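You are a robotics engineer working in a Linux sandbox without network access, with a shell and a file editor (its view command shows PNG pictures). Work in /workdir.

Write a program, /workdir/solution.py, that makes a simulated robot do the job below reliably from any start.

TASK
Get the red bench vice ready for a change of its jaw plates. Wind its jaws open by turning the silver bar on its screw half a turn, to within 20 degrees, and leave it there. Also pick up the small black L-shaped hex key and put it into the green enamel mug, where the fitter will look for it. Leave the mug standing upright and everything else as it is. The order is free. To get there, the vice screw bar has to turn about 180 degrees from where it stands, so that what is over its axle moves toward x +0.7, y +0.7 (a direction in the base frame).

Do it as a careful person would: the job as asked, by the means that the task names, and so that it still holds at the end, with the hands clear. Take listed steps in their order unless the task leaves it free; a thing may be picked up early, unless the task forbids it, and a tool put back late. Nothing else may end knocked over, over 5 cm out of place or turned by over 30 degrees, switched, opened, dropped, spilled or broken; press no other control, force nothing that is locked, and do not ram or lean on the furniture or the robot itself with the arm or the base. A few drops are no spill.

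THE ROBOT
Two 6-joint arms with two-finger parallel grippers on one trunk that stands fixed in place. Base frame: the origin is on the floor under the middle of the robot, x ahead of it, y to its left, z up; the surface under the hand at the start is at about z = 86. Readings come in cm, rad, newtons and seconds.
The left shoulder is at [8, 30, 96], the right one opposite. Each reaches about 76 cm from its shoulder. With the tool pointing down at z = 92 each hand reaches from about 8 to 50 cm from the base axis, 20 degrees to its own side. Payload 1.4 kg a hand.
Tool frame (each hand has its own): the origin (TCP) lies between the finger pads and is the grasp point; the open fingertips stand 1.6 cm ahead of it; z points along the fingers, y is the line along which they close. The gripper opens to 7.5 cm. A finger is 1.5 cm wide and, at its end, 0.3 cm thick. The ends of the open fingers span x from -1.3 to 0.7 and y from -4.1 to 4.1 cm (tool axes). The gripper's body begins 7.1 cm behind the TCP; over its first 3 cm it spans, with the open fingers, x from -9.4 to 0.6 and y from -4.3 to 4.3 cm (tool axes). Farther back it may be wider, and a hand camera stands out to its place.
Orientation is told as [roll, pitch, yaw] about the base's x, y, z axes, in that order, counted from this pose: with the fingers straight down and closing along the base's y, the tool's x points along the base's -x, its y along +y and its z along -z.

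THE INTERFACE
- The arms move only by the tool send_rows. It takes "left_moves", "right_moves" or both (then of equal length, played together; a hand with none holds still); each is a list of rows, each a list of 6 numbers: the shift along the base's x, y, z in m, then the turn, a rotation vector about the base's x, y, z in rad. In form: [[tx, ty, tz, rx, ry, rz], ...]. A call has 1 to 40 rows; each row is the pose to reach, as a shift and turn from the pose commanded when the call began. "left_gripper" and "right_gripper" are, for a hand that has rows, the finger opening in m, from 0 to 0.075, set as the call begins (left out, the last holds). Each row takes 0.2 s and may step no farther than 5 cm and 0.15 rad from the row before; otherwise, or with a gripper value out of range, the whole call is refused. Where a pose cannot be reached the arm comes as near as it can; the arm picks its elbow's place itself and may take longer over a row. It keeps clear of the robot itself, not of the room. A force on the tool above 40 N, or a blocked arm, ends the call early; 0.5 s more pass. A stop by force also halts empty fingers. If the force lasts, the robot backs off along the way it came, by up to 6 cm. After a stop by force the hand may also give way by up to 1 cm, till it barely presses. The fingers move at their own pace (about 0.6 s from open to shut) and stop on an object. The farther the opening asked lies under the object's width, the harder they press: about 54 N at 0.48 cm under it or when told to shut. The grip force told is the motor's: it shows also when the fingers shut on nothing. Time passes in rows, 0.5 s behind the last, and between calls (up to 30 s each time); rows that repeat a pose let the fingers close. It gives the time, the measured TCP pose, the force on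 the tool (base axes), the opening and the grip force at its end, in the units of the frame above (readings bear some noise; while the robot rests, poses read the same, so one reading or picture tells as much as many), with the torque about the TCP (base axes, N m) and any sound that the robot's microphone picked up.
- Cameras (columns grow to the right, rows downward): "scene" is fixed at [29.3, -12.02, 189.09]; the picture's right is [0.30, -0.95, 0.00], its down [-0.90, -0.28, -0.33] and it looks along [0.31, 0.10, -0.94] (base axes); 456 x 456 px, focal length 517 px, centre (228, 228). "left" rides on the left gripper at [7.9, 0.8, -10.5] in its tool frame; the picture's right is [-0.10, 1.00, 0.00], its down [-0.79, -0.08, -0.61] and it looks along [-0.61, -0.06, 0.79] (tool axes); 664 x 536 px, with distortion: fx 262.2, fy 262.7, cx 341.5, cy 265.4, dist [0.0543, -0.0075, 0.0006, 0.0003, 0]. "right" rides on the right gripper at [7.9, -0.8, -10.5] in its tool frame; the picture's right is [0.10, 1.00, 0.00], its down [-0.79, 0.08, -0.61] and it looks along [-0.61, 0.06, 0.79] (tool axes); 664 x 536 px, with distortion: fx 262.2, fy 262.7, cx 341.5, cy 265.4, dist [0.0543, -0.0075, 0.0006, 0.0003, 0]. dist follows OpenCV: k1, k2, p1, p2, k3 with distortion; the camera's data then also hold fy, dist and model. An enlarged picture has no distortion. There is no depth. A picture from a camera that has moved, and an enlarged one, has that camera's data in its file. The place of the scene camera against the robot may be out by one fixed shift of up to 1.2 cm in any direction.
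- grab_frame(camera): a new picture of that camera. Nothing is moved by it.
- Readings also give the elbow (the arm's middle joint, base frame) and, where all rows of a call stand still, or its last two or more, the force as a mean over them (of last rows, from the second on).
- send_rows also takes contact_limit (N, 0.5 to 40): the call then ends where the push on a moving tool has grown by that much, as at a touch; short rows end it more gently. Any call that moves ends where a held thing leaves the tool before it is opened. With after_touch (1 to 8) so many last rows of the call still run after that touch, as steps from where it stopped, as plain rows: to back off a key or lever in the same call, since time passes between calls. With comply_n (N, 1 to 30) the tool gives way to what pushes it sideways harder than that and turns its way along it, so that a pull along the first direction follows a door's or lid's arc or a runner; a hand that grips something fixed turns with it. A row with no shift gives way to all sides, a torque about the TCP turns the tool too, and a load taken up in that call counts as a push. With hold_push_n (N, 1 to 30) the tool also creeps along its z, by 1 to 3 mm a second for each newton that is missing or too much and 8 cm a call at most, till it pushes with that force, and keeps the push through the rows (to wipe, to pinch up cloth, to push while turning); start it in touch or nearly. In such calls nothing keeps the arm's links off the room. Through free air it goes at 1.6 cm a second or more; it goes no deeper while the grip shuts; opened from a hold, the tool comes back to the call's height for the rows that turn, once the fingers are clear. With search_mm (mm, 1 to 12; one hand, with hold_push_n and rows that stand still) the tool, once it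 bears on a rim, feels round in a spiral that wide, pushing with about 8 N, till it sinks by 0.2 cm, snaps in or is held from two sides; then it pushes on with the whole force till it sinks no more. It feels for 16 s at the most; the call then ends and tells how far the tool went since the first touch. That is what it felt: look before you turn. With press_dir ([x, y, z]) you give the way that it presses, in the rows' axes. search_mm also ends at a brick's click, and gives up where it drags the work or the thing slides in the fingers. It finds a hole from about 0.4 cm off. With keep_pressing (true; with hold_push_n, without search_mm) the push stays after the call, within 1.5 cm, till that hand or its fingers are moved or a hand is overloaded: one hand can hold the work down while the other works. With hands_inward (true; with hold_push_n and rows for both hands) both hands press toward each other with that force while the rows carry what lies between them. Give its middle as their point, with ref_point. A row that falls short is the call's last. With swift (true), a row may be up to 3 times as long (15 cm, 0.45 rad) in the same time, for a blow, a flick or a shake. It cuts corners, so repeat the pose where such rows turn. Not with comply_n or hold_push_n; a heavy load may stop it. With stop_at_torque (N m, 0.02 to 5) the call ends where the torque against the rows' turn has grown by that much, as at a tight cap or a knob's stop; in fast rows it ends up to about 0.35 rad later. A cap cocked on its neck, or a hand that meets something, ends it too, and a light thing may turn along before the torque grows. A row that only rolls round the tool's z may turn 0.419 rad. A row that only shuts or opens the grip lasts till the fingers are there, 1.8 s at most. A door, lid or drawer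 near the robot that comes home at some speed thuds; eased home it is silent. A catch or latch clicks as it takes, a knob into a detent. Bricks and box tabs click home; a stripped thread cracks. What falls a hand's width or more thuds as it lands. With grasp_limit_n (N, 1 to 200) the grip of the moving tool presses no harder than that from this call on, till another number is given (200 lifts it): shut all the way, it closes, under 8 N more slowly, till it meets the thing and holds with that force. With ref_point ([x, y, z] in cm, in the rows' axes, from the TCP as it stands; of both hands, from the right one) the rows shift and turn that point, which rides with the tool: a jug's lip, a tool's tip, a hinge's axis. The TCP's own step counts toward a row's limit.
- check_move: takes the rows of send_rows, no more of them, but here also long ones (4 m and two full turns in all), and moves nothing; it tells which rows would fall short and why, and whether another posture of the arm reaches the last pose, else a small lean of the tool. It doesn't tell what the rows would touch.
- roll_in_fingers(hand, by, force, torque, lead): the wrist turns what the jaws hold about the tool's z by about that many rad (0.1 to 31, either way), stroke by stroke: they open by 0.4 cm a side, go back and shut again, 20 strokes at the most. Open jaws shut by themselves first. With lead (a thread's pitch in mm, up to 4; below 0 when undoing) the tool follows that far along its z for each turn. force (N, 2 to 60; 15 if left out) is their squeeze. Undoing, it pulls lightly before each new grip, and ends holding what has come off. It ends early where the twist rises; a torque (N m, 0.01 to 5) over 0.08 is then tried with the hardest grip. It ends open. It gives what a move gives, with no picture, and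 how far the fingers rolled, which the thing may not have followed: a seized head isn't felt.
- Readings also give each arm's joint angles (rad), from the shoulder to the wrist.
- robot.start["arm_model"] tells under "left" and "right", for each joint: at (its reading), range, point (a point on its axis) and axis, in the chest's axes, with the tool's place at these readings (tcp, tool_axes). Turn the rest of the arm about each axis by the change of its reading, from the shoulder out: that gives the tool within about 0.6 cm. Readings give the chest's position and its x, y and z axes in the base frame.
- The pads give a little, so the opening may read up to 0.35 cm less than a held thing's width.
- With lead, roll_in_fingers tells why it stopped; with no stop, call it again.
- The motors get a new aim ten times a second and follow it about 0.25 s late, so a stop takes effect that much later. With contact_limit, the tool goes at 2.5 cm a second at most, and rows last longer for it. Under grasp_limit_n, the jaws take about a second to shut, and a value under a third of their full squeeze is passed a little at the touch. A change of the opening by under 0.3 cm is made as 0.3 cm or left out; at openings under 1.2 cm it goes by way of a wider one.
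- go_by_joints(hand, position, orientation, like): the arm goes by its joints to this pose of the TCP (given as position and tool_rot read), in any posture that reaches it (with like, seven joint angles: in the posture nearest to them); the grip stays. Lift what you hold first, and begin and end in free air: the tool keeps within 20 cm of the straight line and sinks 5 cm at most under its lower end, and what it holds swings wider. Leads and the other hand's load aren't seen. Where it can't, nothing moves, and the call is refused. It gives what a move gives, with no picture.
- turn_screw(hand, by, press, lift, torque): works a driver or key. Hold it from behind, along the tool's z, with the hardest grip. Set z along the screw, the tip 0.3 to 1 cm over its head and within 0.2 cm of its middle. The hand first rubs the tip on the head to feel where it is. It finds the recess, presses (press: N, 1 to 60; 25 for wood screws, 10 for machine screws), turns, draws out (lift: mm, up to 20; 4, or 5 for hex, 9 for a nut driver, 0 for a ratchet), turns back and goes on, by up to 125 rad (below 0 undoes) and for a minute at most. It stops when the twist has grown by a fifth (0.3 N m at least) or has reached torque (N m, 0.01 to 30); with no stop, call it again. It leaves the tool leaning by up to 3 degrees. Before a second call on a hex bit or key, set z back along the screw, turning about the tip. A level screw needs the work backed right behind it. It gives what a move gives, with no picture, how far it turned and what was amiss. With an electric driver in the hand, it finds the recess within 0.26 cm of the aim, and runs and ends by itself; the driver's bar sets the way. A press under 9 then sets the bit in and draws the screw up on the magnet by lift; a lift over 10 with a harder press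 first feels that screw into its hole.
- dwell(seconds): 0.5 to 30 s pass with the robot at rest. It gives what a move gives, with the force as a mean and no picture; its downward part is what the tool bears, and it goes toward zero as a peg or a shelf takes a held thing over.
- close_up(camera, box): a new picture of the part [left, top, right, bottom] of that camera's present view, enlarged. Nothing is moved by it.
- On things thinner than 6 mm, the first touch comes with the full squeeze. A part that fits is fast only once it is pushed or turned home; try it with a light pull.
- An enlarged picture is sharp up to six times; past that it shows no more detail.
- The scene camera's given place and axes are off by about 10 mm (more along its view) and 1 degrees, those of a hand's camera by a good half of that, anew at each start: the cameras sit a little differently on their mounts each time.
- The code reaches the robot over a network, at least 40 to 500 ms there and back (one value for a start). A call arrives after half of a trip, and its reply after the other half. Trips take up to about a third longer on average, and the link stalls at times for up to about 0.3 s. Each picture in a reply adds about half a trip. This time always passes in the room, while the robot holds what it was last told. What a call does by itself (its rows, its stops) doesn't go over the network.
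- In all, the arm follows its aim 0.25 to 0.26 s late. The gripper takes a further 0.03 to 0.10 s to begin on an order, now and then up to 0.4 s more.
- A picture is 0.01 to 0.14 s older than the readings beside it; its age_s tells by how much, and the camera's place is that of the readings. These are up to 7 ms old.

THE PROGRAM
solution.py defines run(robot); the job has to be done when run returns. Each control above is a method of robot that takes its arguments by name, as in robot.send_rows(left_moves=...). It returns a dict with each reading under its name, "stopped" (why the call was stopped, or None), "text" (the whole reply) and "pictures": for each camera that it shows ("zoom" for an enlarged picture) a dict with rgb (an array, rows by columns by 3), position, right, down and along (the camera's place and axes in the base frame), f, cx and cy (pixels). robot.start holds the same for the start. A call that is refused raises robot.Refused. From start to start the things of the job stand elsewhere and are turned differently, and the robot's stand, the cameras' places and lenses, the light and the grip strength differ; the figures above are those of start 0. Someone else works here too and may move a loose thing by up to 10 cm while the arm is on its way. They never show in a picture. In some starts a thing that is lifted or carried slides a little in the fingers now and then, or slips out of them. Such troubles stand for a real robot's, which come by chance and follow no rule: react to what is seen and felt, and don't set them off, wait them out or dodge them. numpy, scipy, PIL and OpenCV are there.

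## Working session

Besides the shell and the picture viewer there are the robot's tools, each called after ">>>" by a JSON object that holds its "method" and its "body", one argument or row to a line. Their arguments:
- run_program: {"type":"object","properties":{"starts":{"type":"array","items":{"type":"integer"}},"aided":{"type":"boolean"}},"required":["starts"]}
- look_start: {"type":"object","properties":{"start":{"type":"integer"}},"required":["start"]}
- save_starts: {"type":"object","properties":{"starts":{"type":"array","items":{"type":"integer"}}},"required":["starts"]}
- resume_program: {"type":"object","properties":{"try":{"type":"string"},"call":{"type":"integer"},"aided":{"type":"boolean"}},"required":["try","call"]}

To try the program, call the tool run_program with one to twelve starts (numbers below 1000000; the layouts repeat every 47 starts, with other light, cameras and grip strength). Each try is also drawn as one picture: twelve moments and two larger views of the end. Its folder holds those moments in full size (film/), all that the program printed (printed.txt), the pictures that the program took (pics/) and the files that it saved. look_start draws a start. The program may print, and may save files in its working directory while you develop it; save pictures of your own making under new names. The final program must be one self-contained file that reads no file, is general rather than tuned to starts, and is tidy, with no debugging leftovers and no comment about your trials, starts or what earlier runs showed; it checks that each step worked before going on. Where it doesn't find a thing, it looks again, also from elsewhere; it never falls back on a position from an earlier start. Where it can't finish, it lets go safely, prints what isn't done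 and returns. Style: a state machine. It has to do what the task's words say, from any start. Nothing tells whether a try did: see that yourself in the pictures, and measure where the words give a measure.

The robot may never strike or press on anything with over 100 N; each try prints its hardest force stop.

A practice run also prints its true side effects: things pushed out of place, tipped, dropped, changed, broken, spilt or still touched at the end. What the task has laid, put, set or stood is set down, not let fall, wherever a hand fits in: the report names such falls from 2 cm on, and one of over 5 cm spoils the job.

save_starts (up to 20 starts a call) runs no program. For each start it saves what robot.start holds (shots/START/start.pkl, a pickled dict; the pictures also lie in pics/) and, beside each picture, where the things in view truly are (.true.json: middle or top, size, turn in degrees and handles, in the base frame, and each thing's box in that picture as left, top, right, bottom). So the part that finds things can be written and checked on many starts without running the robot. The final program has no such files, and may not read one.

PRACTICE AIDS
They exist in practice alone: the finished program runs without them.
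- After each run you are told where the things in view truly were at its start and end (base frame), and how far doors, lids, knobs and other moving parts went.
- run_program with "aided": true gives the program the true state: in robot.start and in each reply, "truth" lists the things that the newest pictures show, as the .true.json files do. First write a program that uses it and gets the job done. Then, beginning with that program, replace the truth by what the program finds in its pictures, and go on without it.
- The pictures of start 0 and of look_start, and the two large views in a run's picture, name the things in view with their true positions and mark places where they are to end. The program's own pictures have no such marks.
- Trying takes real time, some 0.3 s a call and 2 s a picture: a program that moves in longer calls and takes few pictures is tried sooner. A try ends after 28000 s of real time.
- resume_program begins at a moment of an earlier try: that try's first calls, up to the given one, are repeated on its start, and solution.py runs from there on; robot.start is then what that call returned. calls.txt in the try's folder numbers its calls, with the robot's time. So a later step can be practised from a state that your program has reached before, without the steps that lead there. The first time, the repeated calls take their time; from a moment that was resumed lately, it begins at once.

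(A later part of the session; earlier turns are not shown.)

>>> {"method": "run_program", "body": {
  "starts": [188,189,190,191,192,193,194,195,196,197,198,199]
}}

```text
start 188: the program ran to its end; ended at 254 s after 128 calls; force stops 0; side effects: none; picture: runs/054_start188/film.png
truly, at the start (base frame, cm): vice screw bar middle [68.6, 9.2, 90.6], turned to 0.0 degrees (shut 0.0, open 200.0); hex key middle [60.7, -12.5, 87.0], turned -51.0 degrees; mug top [77.1, -24.7, 86.4], turned 30.0 degrees; shop rag middle [61.9, -36.4, 86.3], its own corners [[52.0, -38.5, 86.1], [52.5, -38.9, 86.3], [52.6, -38.6, 86.4], [52.6, -38.0, 86.6]], 27% lying open; hardness sample middle [60.6, -12.5, 86.7], turned -45.0 degrees; drills drawer middle [72.0, -22.5, 73.1], slid to 0.0 (shut 0.0, open 41.6); enamel mug middle [78.4, -24.0, 90.0], turned 30.0 degrees; vice jaw middle [73.9, 3.9, 93.0], slid to 0.0 (shut 0.0, open 8.0); clamps drawer middle [26.0, -68.4, 73.1], slid to 0.0 (shut 0.0, open 41.6)
truly, at the end (base frame, cm): vice screw bar middle [68.4, 9.4, 90.6], turned to 178.1 degrees (shut 0.0, open 200.0); hex key middle [79.4, -25.7, 90.3], turned -18.0 degrees; mug top [77.1, -24.8, 86.4], turned 30.0 degrees; swarf-coated parallel middle [27.2, -52.7, 87.2], turned -139.0 degrees; swarf-coated parallel middle [32.2, -57.6, 87.2], turned -131.0 degrees; shop rag middle [61.9, -36.4, 86.3], its own corners [[52.0, -38.5, 86.1], [52.5, -38.9, 86.3], [52.6, -38.6, 86.4], [52.6, -38.0, 86.6]], 27% lying open; hardness sample middle [60.6, -12.5, 86.7], turned -45.0 degrees
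truly, parts that move: vice screw bar turns from 0 (shut) to 200 (open) degrees: 0 at the start, 0 to 178.1 on the way, 178.1 at the end; drills drawer slides from 0 (shut) to 416 (open) mm: 0 at the start, 0 to 0 on the way, 0 at the end; vice jaw slides from 0 (shut) to 80 (open) mm: 0 at the start, 0 to 3 on the way, 3 at the end; clamps drawer slides from 0 (shut) to 416 (open) mm: 0 at the start, 0 to 0 on the way, 0 at the end
APPROACH_KEY: the key is not where it was seen before
Done: the key is in the mug and the bar has turned 177 degrees.

start 189: the program ran to its end; ended at 183 s after 113 calls; force stops 0; side effects: none; picture: runs/054_start189/film.png
truly, at the start (base frame, cm): vice screw bar middle [50.0, -13.0, 90.6], turned to 0.0 degrees (shut 0.0, open 200.0); hex key middle [64.1, 4.0, 87.0], turned 84.0 degrees; mug top [52.5, 28.4, 86.4], turned -63.0 degrees; hardened punch middle [43.2, 30.0, 88.5], turned 90.0 degrees; enamel mug middle [53.2, 27.1, 90.0], turned -63.0 degrees; vice jaw middle [50.0, -5.5, 93.0], slid to 0.0 (shut 0.0, open 8.0); hardness sample middle [64.2, 4.0, 86.7], turned 90.0 degrees
truly, at the end (base frame, cm): vice screw bar middle [50.0, -13.3, 90.6], turned to 181.1 degrees (shut 0.0, open 200.0); hex key middle [51.9, 27.9, 90.1], turned -27.0 degrees; mug top [52.5, 28.4, 86.4], turned -63.0 degrees; hardened punch middle [43.2, 30.0, 88.5], turned 90.0 degrees; enamel mug middle [53.2, 27.1, 90.0], turned -63.0 degrees; vice jaw middle [50.0, -5.8, 93.0], slid to 0.3 (shut 0.0, open 8.0)
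truly, parts that move: vice screw bar turns from 0 (shut) to 200 (open) degrees: 0 at the start, 0 to 181.1 on the way, 181.1 at the end; vice jaw slides from 0 (shut) to 80 (open) mm: 0 at the start, 0 to 3 on the way, 3 at the end; drills drawer slides from 0 (shut) to 416 (open) mm: 0 at the start, 0 to 0 on the way, 0 at the end
Done: the key is in the mug and the bar has turned 179 degrees.

start 190: the program ran to its end; ended at 305 s after 133 calls; force stops 0; side effects: none; picture: runs/054_start190/film.png
truly, at the start (base frame, cm): vice screw bar middle [43.8, -15.5, 90.6], turned to 0.0 degrees (shut 0.0, open 200.0); hex key middle [47.7, -35.7, 87.0], turned -51.0 degrees; mug top [66.8, -41.3, 86.4], turned 180.0 degrees; hardness sample middle [47.7, -35.8, 86.7], turned -45.0 degrees; vice jaw middle [49.1, -20.8, 93.0], slid to 0.0 (shut 0.0, open 8.0); drills drawer middle [47.2, -47.2, 73.1], slid to 0.0 (shut 0.0, open 41.6); shop rag middle [37.1, -61.2, 86.3], its own corners [[27.3, -63.2, 86.1], [27.7, -63.6, 86.3], [27.9, -63.4, 86.4], [27.8, -62.8, 86.6]], 27% lying open; enamel mug middle [65.3, -41.3, 90.0], turned 180.0 degrees
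truly, at the end (base frame, cm): vice screw bar middle [43.6, -15.3, 90.6], turned to 178.8 degrees (shut 0.0, open 200.0); hex key middle [66.2, -42.2, 90.8], turned 57.0 degrees; mug top [66.8, -41.3, 86.4], turned 180.0 degrees; vice jaw middle [48.9, -20.6, 93.0], slid to 0.3 (shut 0.0, open 8.0); hardness sample middle [47.7, -35.8, 86.7], turned -45.0 degrees; shop rag middle [37.1, -61.2, 86.3], its own corners [[27.3, -63.2, 86.1], [27.7, -63.6, 86.3], [27.9, -63.4, 86.4], [27.8, -62.8, 86.6]], 27% lying open; drills drawer middle [47.2, -47.2, 73.1], slid to 0.0 (shut 0.0, open 41.6); enamel mug middle [65.3, -41.3, 90.0], turned 180.0 degrees
truly, parts that move: vice screw bar turns from 0 (shut) to 200 (open) degrees: 0 at the start, 0 to 178.8 on the way, 178.8 at the end; vice jaw slides from 0 (shut) to 80 (open) mm: 0 at the start, 0 to 3 on the way, 3 at the end; drills drawer slides from 0 (shut) to 416 (open) mm: 0 at the start, 0 to 0 on the way, 0 at the end
GRASP_KEY: the key is not where it was seen before
Done: the key is in the mug and the bar has turned 180 degrees.

start 191: the program ran to its end; ended at 212 s after 113 calls; force stops 0; side effects: none; picture: runs/054_start191/film.png
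truly, at the start (base frame, cm): vice screw bar middle [52.0, 5.0, 90.6], turned to 0.0 degrees (shut 0.0, open 200.0); hex key middle [65.2, -15.9, 87.0], turned -6.0 degrees; mug top [79.2, -13.7, 86.4], turned -52.0 degrees; hardness sample middle [65.2, -16.0, 86.7], turned 0.0 degrees; vice jaw middle [59.5, 5.0, 93.0], slid to 0.0 (shut 0.0, open 8.0); shop rag middle [79.5, -32.0, 86.3], its own corners [[74.0, -40.4, 86.1], [74.6, -40.4, 86.3], [74.6, -40.1, 86.4], [74.1, -39.7, 86.6]], 27% lying open; enamel mug middle [80.1, -14.9, 90.0], turned -52.0 degrees; drills drawer middle [76.8, -15.0, 73.1], slid to 0.0 (shut 0.0, open 41.6)
truly, at the end (base frame, cm): vice screw bar middle [51.7, 5.0, 90.6], turned to 177.1 degrees (shut 0.0, open 200.0); hex key middle [79.6, -14.0, 90.0], turned 78.0 degrees; mug top [79.2, -13.7, 86.4], turned -52.0 degrees; vice jaw middle [59.2, 5.0, 93.0], slid to 0.3 (shut 0.0, open 8.0); hardness sample middle [65.2, -16.0, 86.7], turned 0.0 degrees
truly, parts that move: vice screw bar turns from 0 (shut) to 200 (open) degrees: 0 at the start, 0 to 177.1 on the way, 177.1 at the end; vice jaw slides from 0 (shut) to 80 (open) mm: 0 at the start, 0 to 3 on the way, 3 at the end; drills drawer slides from 0 (shut) to 416 (open) mm: 0 at the start, 0 to 0 on the way, 0 at the end
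Done: the key is in the mug and the bar has turned 178 degrees.

start 192: the program ran to its end; ended at 278 s after 120 calls; force stops 0; side effects: none; picture: runs/054_start192/film.png
truly, at the start (base frame, cm): vice screw bar middle [68.6, 9.2, 90.6], turned to 0.0 degrees (shut 0.0, open 200.0); hex key middle [59.9, -11.7, 87.0], turned -51.0 degrees; mug top [81.1, -20.6, 86.4], turned 86.0 degrees; shop rag middle [61.9, -36.4, 86.3], its own corners [[52.0, -38.5, 86.1], [52.5, -38.9, 86.3], [52.6, -38.6, 86.4], [52.6, -38.0, 86.6]], 27% lying open; hardness sample middle [59.8, -11.7, 86.7], turned -45.0 degrees; drills drawer middle [72.0, -22.5, 73.1], slid to 0.0 (shut 0.0, open 41.6); enamel mug middle [81.2, -19.1, 90.0], turned 86.0 degrees; vice jaw middle [73.9, 3.9, 93.0], slid to 0.0 (shut 0.0, open 8.0); clamps drawer middle [26.0, -68.4, 73.1], slid to 0.0 (shut 0.0, open 41.6)
truly, at the end (base frame, cm): vice screw bar middle [68.4, 9.4, 90.6], turned to 178.5 degrees (shut 0.0, open 200.0); hex key middle [79.2, -20.1, 90.4], turned 40.0 degrees; mug top [81.1, -20.6, 86.4], turned 86.0 degrees; swarf-coated parallel middle [27.2, -52.7, 87.2], turned -139.0 degrees; swarf-coated parallel middle [32.2, -57.6, 87.2], turned -131.0 degrees; shop rag middle [61.9, -36.4, 86.3], its own corners [[52.0, -38.5, 86.1], [52.5, -38.9, 86.3], [52.6, -38.6, 86.4], [52.6, -38.0, 86.6]], 27% lying open; hardness sample middle [59.8, -11.8, 86.7], turned -44.0 degrees
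truly, parts that move: vice screw bar turns from 0 (shut) to 200 (open) degrees: 0 at the start, 0 to 178.5 on the way, 178.5 at the end; drills drawer slides from 0 (shut) to 416 (open) mm: 0 at the start, 0 to 0 on the way, 0 at the end; vice jaw slides from 0 (shut) to 80 (open) mm: 0 at the start, 0 to 3 on the way, 3 at the end; clamps drawer slides from 0 (shut) to 416 (open) mm: 0 at the start, 0 to 0 on the way, 0 at the end
Done: the key is in the mug and the bar has turned 180 degrees.

start 193: the program ran to its end; ended at 300 s after 132 calls; force stops 0; side effects: none; picture: runs/054_start193/film.png
truly, at the start (base frame, cm): vice screw bar middle [47.4, 4.9, 90.6], turned to 0.0 degrees (shut 0.0, open 200.0); hex key middle [70.8, 5.6, 87.0], turned 39.0 degrees; mug top [81.5, 32.4, 86.4], turned -74.0 degrees; vice jaw middle [52.6, 10.2, 93.0], slid to 0.0 (shut 0.0, open 8.0); hardened punch middle [74.4, 38.7, 88.5], turned 45.0 degrees; hardness sample middle [70.9, 5.5, 86.7], turned 45.0 degrees; enamel mug middle [81.9, 30.9, 90.0], turned -74.0 degrees
truly, at the end (base frame, cm): vice screw bar middle [47.2, 4.7, 90.6], turned to 178.8 degrees (shut 0.0, open 200.0); hex key middle [81.4, 33.1, 90.6], turned -73.0 degrees; mug top [81.5, 32.4, 86.4], turned -74.0 degrees; vice jaw middle [52.4, 10.0, 93.0], slid to 0.3 (shut 0.0, open 8.0)
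truly, parts that move: vice screw bar turns from 0 (shut) to 200 (open) degrees: 0 at the start, 0 to 178.8 on the way, 178.8 at the end; vice jaw slides from 0 (shut) to 80 (open) mm: 0 at the start, 0 to 3 on the way, 3 at the end; drills drawer slides from 0 (shut) to 416 (open) mm: 0 at the start, 0 to 0 on the way, 0 at the end
Done: the key is in the mug and the bar has turned 180 degrees.

start 194: the program ran to its end; ended at 476 s after 190 calls; force stops 0; side effects: none; picture: runs/054_start194/film.png
truly, at the start (base frame, cm): vice screw bar middle [52.0, 15.0, 90.6], turned to 0.0 degrees (shut 0.0, open 200.0); hex key middle [61.1, -5.9, 87.0], turned -6.0 degrees; mug top [79.2, 7.3, 86.4], turned -3.0 degrees; vice jaw middle [59.5, 15.0, 93.0], slid to 0.0 (shut 0.0, open 8.0); hardness sample middle [61.1, -6.0, 86.7], turned 0.0 degrees; swarf-coated parallel middle [66.5, -58.0, 87.2], turned -94.0 degrees; shop rag middle [79.5, -22.0, 86.3], its own corners [[74.0, -30.4, 86.1], [74.6, -30.4, 86.3], [74.6, -30.1, 86.4], [74.1, -29.7, 86.6]], 27% lying open; swarf-coated parallel middle [73.5, -58.0, 87.2], turned -86.0 degrees
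truly, at the end (base frame, cm): vice screw bar middle [51.7, 15.0, 90.6], turned to 180.6 degrees (shut 0.0, open 200.0); hex key middle [78.3, 8.9, 90.9], turned -43.0 degrees; mug top [79.2, 7.3, 86.4], turned -3.0 degrees; vice jaw middle [59.2, 15.0, 93.0], slid to 0.3 (shut 0.0, open 8.0)
truly, parts that move: vice screw bar turns from 0 (shut) to 200 (open) degrees: 0 at the start, 0 to 180.6 on the way, 180.6 at the end; vice jaw slides from 0 (shut) to 80 (open) mm: 0 at the start, 0 to 3 on the way, 3 at the end; drills drawer slides from 0 (shut) to 416 (open) mm: 0 at the start, 0 to 0 on the way, 0 at the end
GRASP_KEY: the key is not where it was seen before
Done: the key is in the mug and the bar has turned 181 degrees.

start 195: the program ran to its end; ended at 205 s after 115 calls; force stops 0; side effects: none; picture: runs/054_start195/film.png
truly, at the start (base frame, cm): vice screw bar middle [61.5, 2.1, 90.6], turned to 0.0 degrees (shut 0.0, open 200.0); hex key middle [54.5, -20.5, 87.0], turned -51.0 degrees; mug top [74.9, -36.7, 86.4], turned -122.0 degrees; hardness sample middle [54.4, -20.5, 86.7], turned -45.0 degrees; shop rag middle [54.8, -43.5, 86.3], its own corners [[44.9, -45.5, 86.1], [45.4, -45.9, 86.3], [45.6, -45.7, 86.4], [45.5, -45.1, 86.6]], 27% lying open; drills drawer middle [64.9, -29.5, 73.1], slid to 0.0 (shut 0.0, open 41.6); swarf-coated parallel middle [20.2, -59.8, 87.2], turned -139.0 degrees; enamel mug middle [74.1, -38.0, 90.0], turned -122.0 degrees; vice jaw middle [66.8, -3.2, 93.0], slid to 0.0 (shut 0.0, open 8.0)
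truly, at the end (base frame, cm): vice screw bar middle [61.3, 2.3, 90.6], turned to 181.8 degrees (shut 0.0, open 200.0); hex key middle [73.6, -37.7, 90.6], turned 28.0 degrees; mug top [74.9, -36.7, 86.4], turned -122.0 degrees; swarf-coated parallel middle [20.2, -59.8, 87.2], turned -139.0 degrees; hardness sample middle [54.4, -20.6, 86.7], turned -44.0 degrees; shop rag middle [54.8, -43.5, 86.3], its own corners [[44.9, -45.5, 86.1], [45.4, -45.9, 86.3], [45.6, -45.7, 86.4], [45.5, -45.1, 86.6]], 27% lying open; swarf-coated parallel middle [25.1, -64.7, 87.2], turned -131.0 degrees
truly, parts that move: vice screw bar turns from 0 (shut) to 200 (open) degrees: 0 at the start, 0 to 181.8 on the way, 181.8 at the end; drills drawer slides from 0 (shut) to 416 (open) mm: 0 at the start, 0 to 0 on the way, 0 at the end; vice jaw slides from 0 (shut) to 80 (open) mm: 0 at the start, 0 to 3 on the way, 3 at the end
Done: the key is in the mug and the bar has turned 177 degrees.

start 196: the program ran to its end; ended at 235 s after 134 calls; force stops 0; side effects: none; picture: runs/054_start196/film.png
truly, at the start (base frame, cm): vice screw bar middle [47.4, -19.1, 90.6], turned to 0.0 degrees (shut 0.0, open 200.0); hex key middle [49.6, -50.9, 87.0], turned -51.0 degrees; mug top [59.1, -43.8, 86.4], turned -71.0 degrees; vice jaw middle [52.6, -24.4, 93.0], slid to 0.0 (shut 0.0, open 8.0); hardness sample middle [49.5, -50.9, 86.7], turned -45.0 degrees; enamel mug middle [59.6, -45.3, 90.0], turned -71.0 degrees; drills drawer middle [50.7, -50.7, 73.1], slid to 0.0 (shut 0.0, open 41.6); shop rag middle [40.6, -64.7, 86.3], its own corners [[30.8, -66.7, 86.1], [31.3, -67.1, 86.3], [31.4, -66.9, 86.4], [31.4, -66.3, 86.6]], 27% lying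 open
truly, at the end (base frame, cm): vice screw bar middle [47.2, -18.9, 90.6], turned to 178.1 degrees (shut 0.0, open 200.0); hex key middle [58.2, -43.8, 90.6], turned 32.0 degrees; mug top [59.1, -43.9, 86.4], turned -71.0 degrees; vice jaw middle [52.4, -24.2, 93.0], slid to 0.3 (shut 0.0, open 8.0); hardness sample middle [49.5, -50.9, 86.7], turned -45.0 degrees; enamel mug middle [59.6, -45.3, 90.0], turned -71.0 degrees; shop rag middle [40.6, -64.7, 86.3], its own corners [[30.8, -66.7, 86.1], [31.3, -67.1, 86.3], [31.4, -66.9, 86.4], [31.4, -66.3, 86.6]], 27% lying open; drills drawer middle [50.7, -50.7, 73.1], slid to 0.0 (shut 0.0, open 41.6)
truly, parts that move: vice screw bar turns from 0 (shut) to 200 (open) degrees: 0 at the start, 0 to 178.1 on the way, 178.1 at the end; vice jaw slides from 0 (shut) to 80 (open) mm: 0 at the start, 0 to 3 on the way, 3 at the end; drills drawer slides from 0 (shut) to 416 (open) mm: 0 at the start, 0 to 0 on the way, 0 at the end
GRASP_KEY: the key is not where it was seen before
Done: the key is in the mug and the bar has turned 178 degrees.

start 197: the program ran to its end; ended at 365 s after 219 calls; force stops 0; side effects: none; picture: runs/054_start197/film.png
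truly, at the start (base frame, cm): vice screw bar middle [50.0, -13.0, 90.6], turned to 0.0 degrees (shut 0.0, open 200.0); hex key middle [70.9, 12.8, 87.0], turned 84.0 degrees; mug top [55.5, 21.4, 86.4], turned 106.0 degrees; enamel mug middle [55.1, 22.8, 90.0], turned 106.0 degrees; vice jaw middle [50.0, -5.5, 93.0], slid to 0.0 (shut 0.0, open 8.0); hardness sample middle [71.0, 12.8, 86.7], turned 90.0 degrees; drills drawer middle [70.0, 11.8, 73.1], slid to 0.0 (shut 0.0, open 41.6)
truly, at the end (base frame, cm): vice screw bar middle [50.0, -13.3, 90.6], turned to 179.8 degrees (shut 0.0, open 200.0); hex key middle [55.9, 22.2, 90.2], turned -54.0 degrees; mug top [55.5, 21.4, 86.4], turned 106.0 degrees; hardened punch middle [50.0, 38.8, 88.5], turned 90.0 degrees; enamel mug middle [55.1, 22.9, 90.0], turned 106.0 degrees; vice jaw middle [50.0, -5.8, 93.0], slid to 0.3 (shut 0.0, open 8.0)
truly, parts that move: vice screw bar turns from 0 (shut) to 200 (open) degrees: 0 at the start, 0 to 179.8 on the way, 179.8 at the end; vice jaw slides from 0 (shut) to 80 (open) mm: 0 at the start, 0 to 3 on the way, 3 at the end; drills drawer slides from 0 (shut) to 416 (open) mm: 0 at the start, 0 to 0 on the way, 0 at the end
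Done: the key is in the mug and the bar has turned 183 degrees.

start 198: the program ran to its end; ended at 289 s after 129 calls; force stops 0; side effects: none; picture: runs/054_start198/film.png
truly, at the start (base frame, cm): vice screw bar middle [43.8, -15.5, 90.6], turned to 0.0 degrees (shut 0.0, open 200.0); hex key middle [38.8, -40.1, 87.0], turned -51.0 degrees; mug top [52.3, -48.8, 86.4], turned 41.0 degrees; hardness sample middle [38.7, -40.2, 86.7], turned -45.0 degrees; vice jaw middle [49.1, -20.8, 93.0], slid to 0.0 (shut 0.0, open 8.0); drills drawer middle [47.2, -47.2, 73.1], slid to 0.0 (shut 0.0, open 41.6); enamel mug middle [53.5, -47.8, 90.0], turned 41.0 degrees; shop rag middle [37.1, -61.2, 86.3], its own corners [[27.3, -63.2, 86.1], [27.7, -63.6, 86.3], [27.9, -63.4, 86.4], [27.8, -62.8, 86.6]], 27% lying open; hardened punch middle [72.0, -43.7, 88.5], turned -45.0 degrees
truly, at the end (base frame, cm): vice screw bar middle [43.6, -15.3, 90.6], turned to 178.1 degrees (shut 0.0, open 200.0); hex key middle [54.6, -48.9, 91.1], turned 148.0 degrees; mug top [52.3, -48.8, 86.4], turned 41.0 degrees; hardness sample middle [38.7, -40.2, 86.7], turned -45.0 degrees; vice jaw middle [48.9, -20.6, 93.0], slid to 0.3 (shut 0.0, open 8.0); enamel mug middle [53.5, -47.8, 90.0], turned 41.0 degrees; shop rag middle [37.1, -61.2, 86.3], its own corners [[27.3, -63.2, 86.1], [27.7, -63.6, 86.3], [27.9, -63.4, 86.4], [27.8, -62.8, 86.6]], 27% lying open; drills drawer middle [47.2, -47.2, 73.1], slid to 0.0 (shut 0.0, open 41.6)
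truly, parts that move: vice screw bar turns from 0 (shut) to 200 (open) degrees: 0 at the start, 0 to 178.1 on the way, 178.1 at the end; vice jaw slides from 0 (shut) to 80 (open) mm: 0 at the start, 0 to 3 on the way, 3 at the end; drills drawer slides from 0 (shut) to 416 (open) mm: 0 at the start, 0 to 0 on the way, 0 at the end
APPROACH_KEY: the key is not where it was seen before
Done: the key is in the mug and the bar has turned 178 degrees.

start 199: the program ran to its end; ended at 554 s after 335 calls; force stops 0; side effects: none; picture: runs/054_start199/film.png
truly, at the start (base frame, cm): vice screw bar middle [50.0, -13.0, 90.6], turned to 0.0 degrees (shut 0.0, open 200.0); hex key middle [63.9, 4.0, 87.0], turned 84.0 degrees; mug top [66.1, 25.2, 86.4], turned -28.0 degrees; hardened punch middle [43.0, 30.0, 88.5], turned 90.0 degrees; vice jaw middle [50.0, -5.5, 93.0], slid to 0.0 (shut 0.0, open 8.0); enamel mug middle [67.4, 24.5, 90.0], turned -28.0 degrees; hardness sample middle [64.0, 4.0, 86.7], turned 90.0 degrees; drills drawer middle [70.0, 11.8, 73.1], slid to 0.0 (shut 0.0, open 41.6)
truly, at the end (base frame, cm): vice screw bar middle [50.0, -13.3, 90.6], turned to 182.4 degrees (shut 0.0, open 200.0); hex key middle [67.7, 23.0, 90.2], turned -44.0 degrees; mug top [66.1, 25.2, 86.4], turned -28.0 degrees; hardened punch middle [43.0, 30.0, 88.5], turned 90.0 degrees; vice jaw middle [50.0, -5.8, 93.0], slid to 0.3 (shut 0.0, open 8.0); enamel mug middle [67.4, 24.5, 90.0], turned -28.0 degrees
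truly, parts that move: vice screw bar turns from 0 (shut) to 200 (open) degrees: 0 at the start, 0 to 182.4 on the way, 182.4 at the end; vice jaw slides from 0 (shut) to 80 (open) mm: 0 at the start, 0 to 3 on the way, 3 at the end; drills drawer slides from 0 (shut) to 416 (open) mm: 0 at the start, 0 to 0 on the way, 0 at the end
GRASP_KEY: the left arm was stopped: stopped in row 5 (left hand): the held thing left the tool; the commanded pose is now the measured one
RECOVER: the key is not in the fingers
GRASP_KEY: the left arm was stopped: stopped in row 3 (left hand): the held thing left the tool; the commanded pose is now the measured one
RECOVER: the key is not in the fingers
GRASP_KEY: the left arm was stopped: stopped in row 4 (left hand): the held thing left the tool; the commanded pose is now the measured one
RECOVER: the key is not in the fingers
Done: the key is in the mug and the bar has turned 182 degrees.
```

View /workdir/runs/054_start199/film.png

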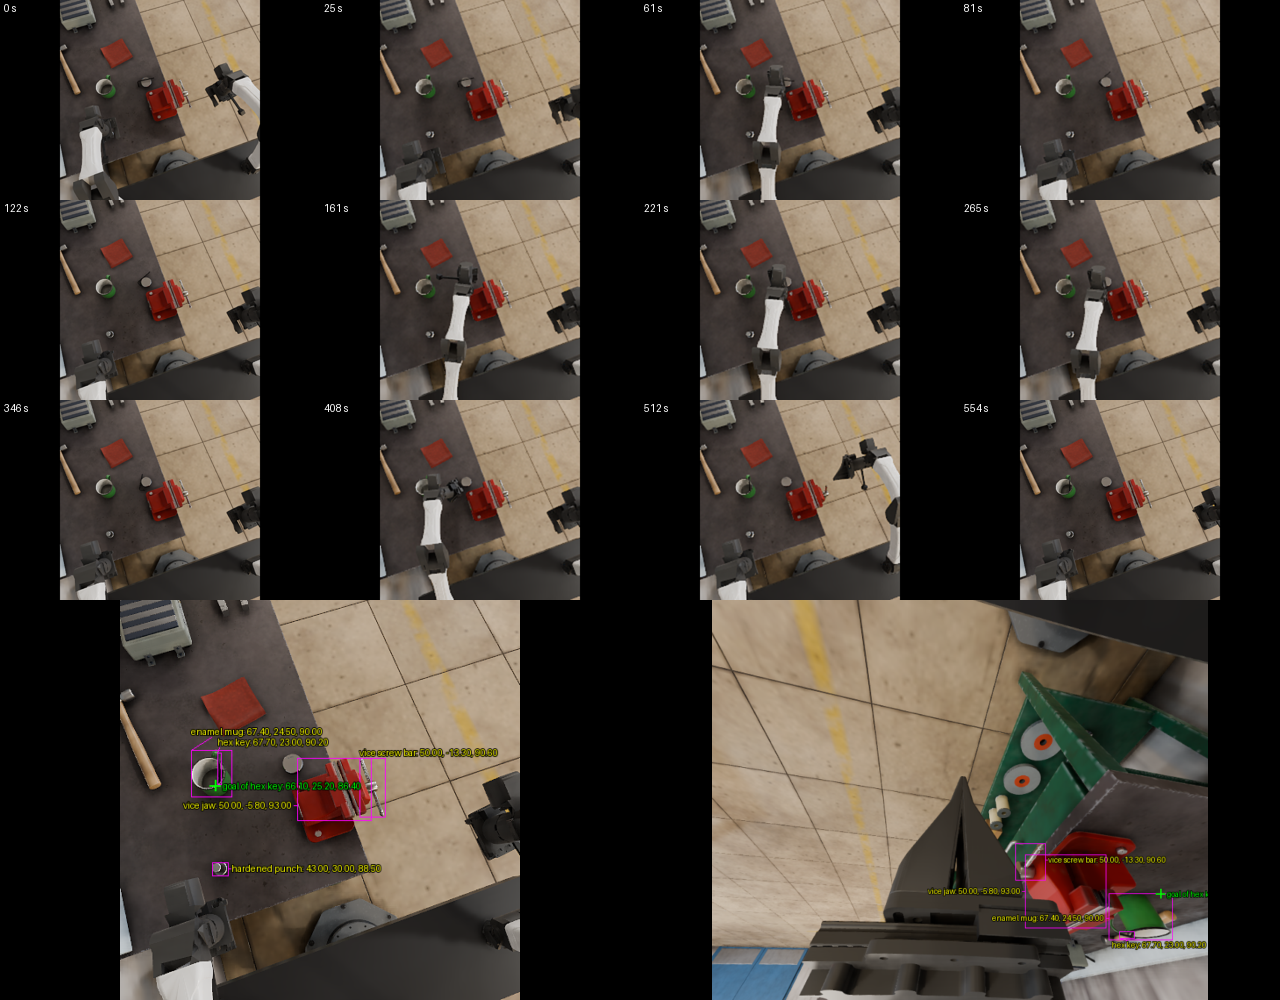

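```bash
cd /workdir/runs/054_start199 && ls && ls pics | wc -l && head -c 600 calls.txt && grep -n -i -E "left the tool|gripper.: 0.0[,}]" calls.txt | cut -c1-200 | head -20; ls pics | grep png | tr '\n' ' '
```

```text
calls.txt
film
film.png
pics
printed.txt
solution.py
220
1 1.7 s send_rows
2 5.0 s send_rows
3 6.6 s send_rows
4 7.8 s dwell
5 8.0 s grab_frame
6 11.9 s send_rows
7 13.2 s send_rows
8 15.0 s send_rows
9 18.3 s send_rows
10 19.8 s send_rows
11 21.1 s dwell
12 21.3 s grab_frame
13 25.2 s send_rows
14 26.5 s send_rows
15 26.7 s grab_frame
16 27.9 s close_up
17 28.5 s close_up
18 29.3 s close_up
19 29.8 s close_up
20 30.2 s close_up
21 38.3 s send_rows
22 39.6 s dwell
23 39.8 s grab_frame
24 43.7 s send_rows
25 44.8 s send_rows
26 46.1 s dwell
27 46.3 s grab_frame
28 49.6 s send_rows
29 50.8 s dwell
30 51.1 s grab_frame
31 53.4 s send_rows
32 54.6 s dwe000_left.png 000_right.png 000_scene.png 006_left.png 015_right.png 019_scene.png 020_zoom.png 021_zoom.png 022_zoom.png 023_zoom.png 024_zoom.png 028_left.png 033_left.png 037_left.png 041_left.png 044_left.png 057_scene.png 058_zoom.png 059_zoom.png 060_zoom.png 061_zoom.png 062_zoom.png 068_left.png 072_left.png 075_left.png 089_scene.png 090_zoom.png 091_zoom.png 092_zoom.png 093_zoom.png 094_zoom.png 099_left.png 103_left.png 106_left.png 119_scene.png 120_zoom.png 121_zoom.png 122_zoom.png 123_zoom.png 124_zoom.png 128_left.png 131_left.png 134_left.png 138_left.png 150_scene.png 151_zoom.png 152_zoom.png 153_zoom.png 154_zoom.png 155_zoom.png 159_left.png 162_left.png 166_left.png 169_left.png 179_scene.png 180_zoom.png 181_zoom.png 182_zoom.png 183_zoom.png 184_zoom.png 188_left.png 191_left.png 194_left.png 198_left.png 211_scene.png 212_zoom.png 213_zoom.png 214_zoom.png 215_zoom.png 216_zoom.png 219_left.png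 223_left.png 226_left.png 229_left.png 239_scene.png 240_zoom.png 241_zoom.png 242_zoom.png 243_zoom.png 244_zoom.png 247_left.png 250_left.png 254_left.png 257_left.png 269_scene.png 270_zoom.png 271_zoom.png 272_zoom.png 273_zoom.png 274_zoom.png 277_left.png 280_left.png 283_left.png 287_left.png 297_left.png 302_left.png 304_left.png 307_left.png 312_left.png 320_scene.png 321_zoom.png 322_zoom.png 325_right.png 327_right.png 330_right.png 344_right.png 346_right.png 349_right.png 362_right.png 374_right.png 
```

```bash
cd /workdir/runs/054_start199/pics && python3 - <<'EOF'
import cv2,numpy as np
z=['024','062','094','124','155','184','216','244','274']
l=['044','075','106','138','169','198','229','257','287']
def t(n,s):
    im=cv2.imread(n+'.png'); im=cv2.resize(im,s,interpolation=cv2.INTER_AREA); im=np.clip(im*1.4,0,255).astype(np.uint8); cv2.putText(im,n,(3,14),0,0.45,(0,255,255),1); return im
cells=[np.hstack([t(a+'_zoom',(210,210)),t(b+'_left',(260,210))]) for a,b in zip(z,l)]
cv2.imwrite('/tmp/t.png',np.vstack([np.hstack(cells[i:i+3]) for i in (0,3,6)]))
EOF
```

```text
(no output)
```

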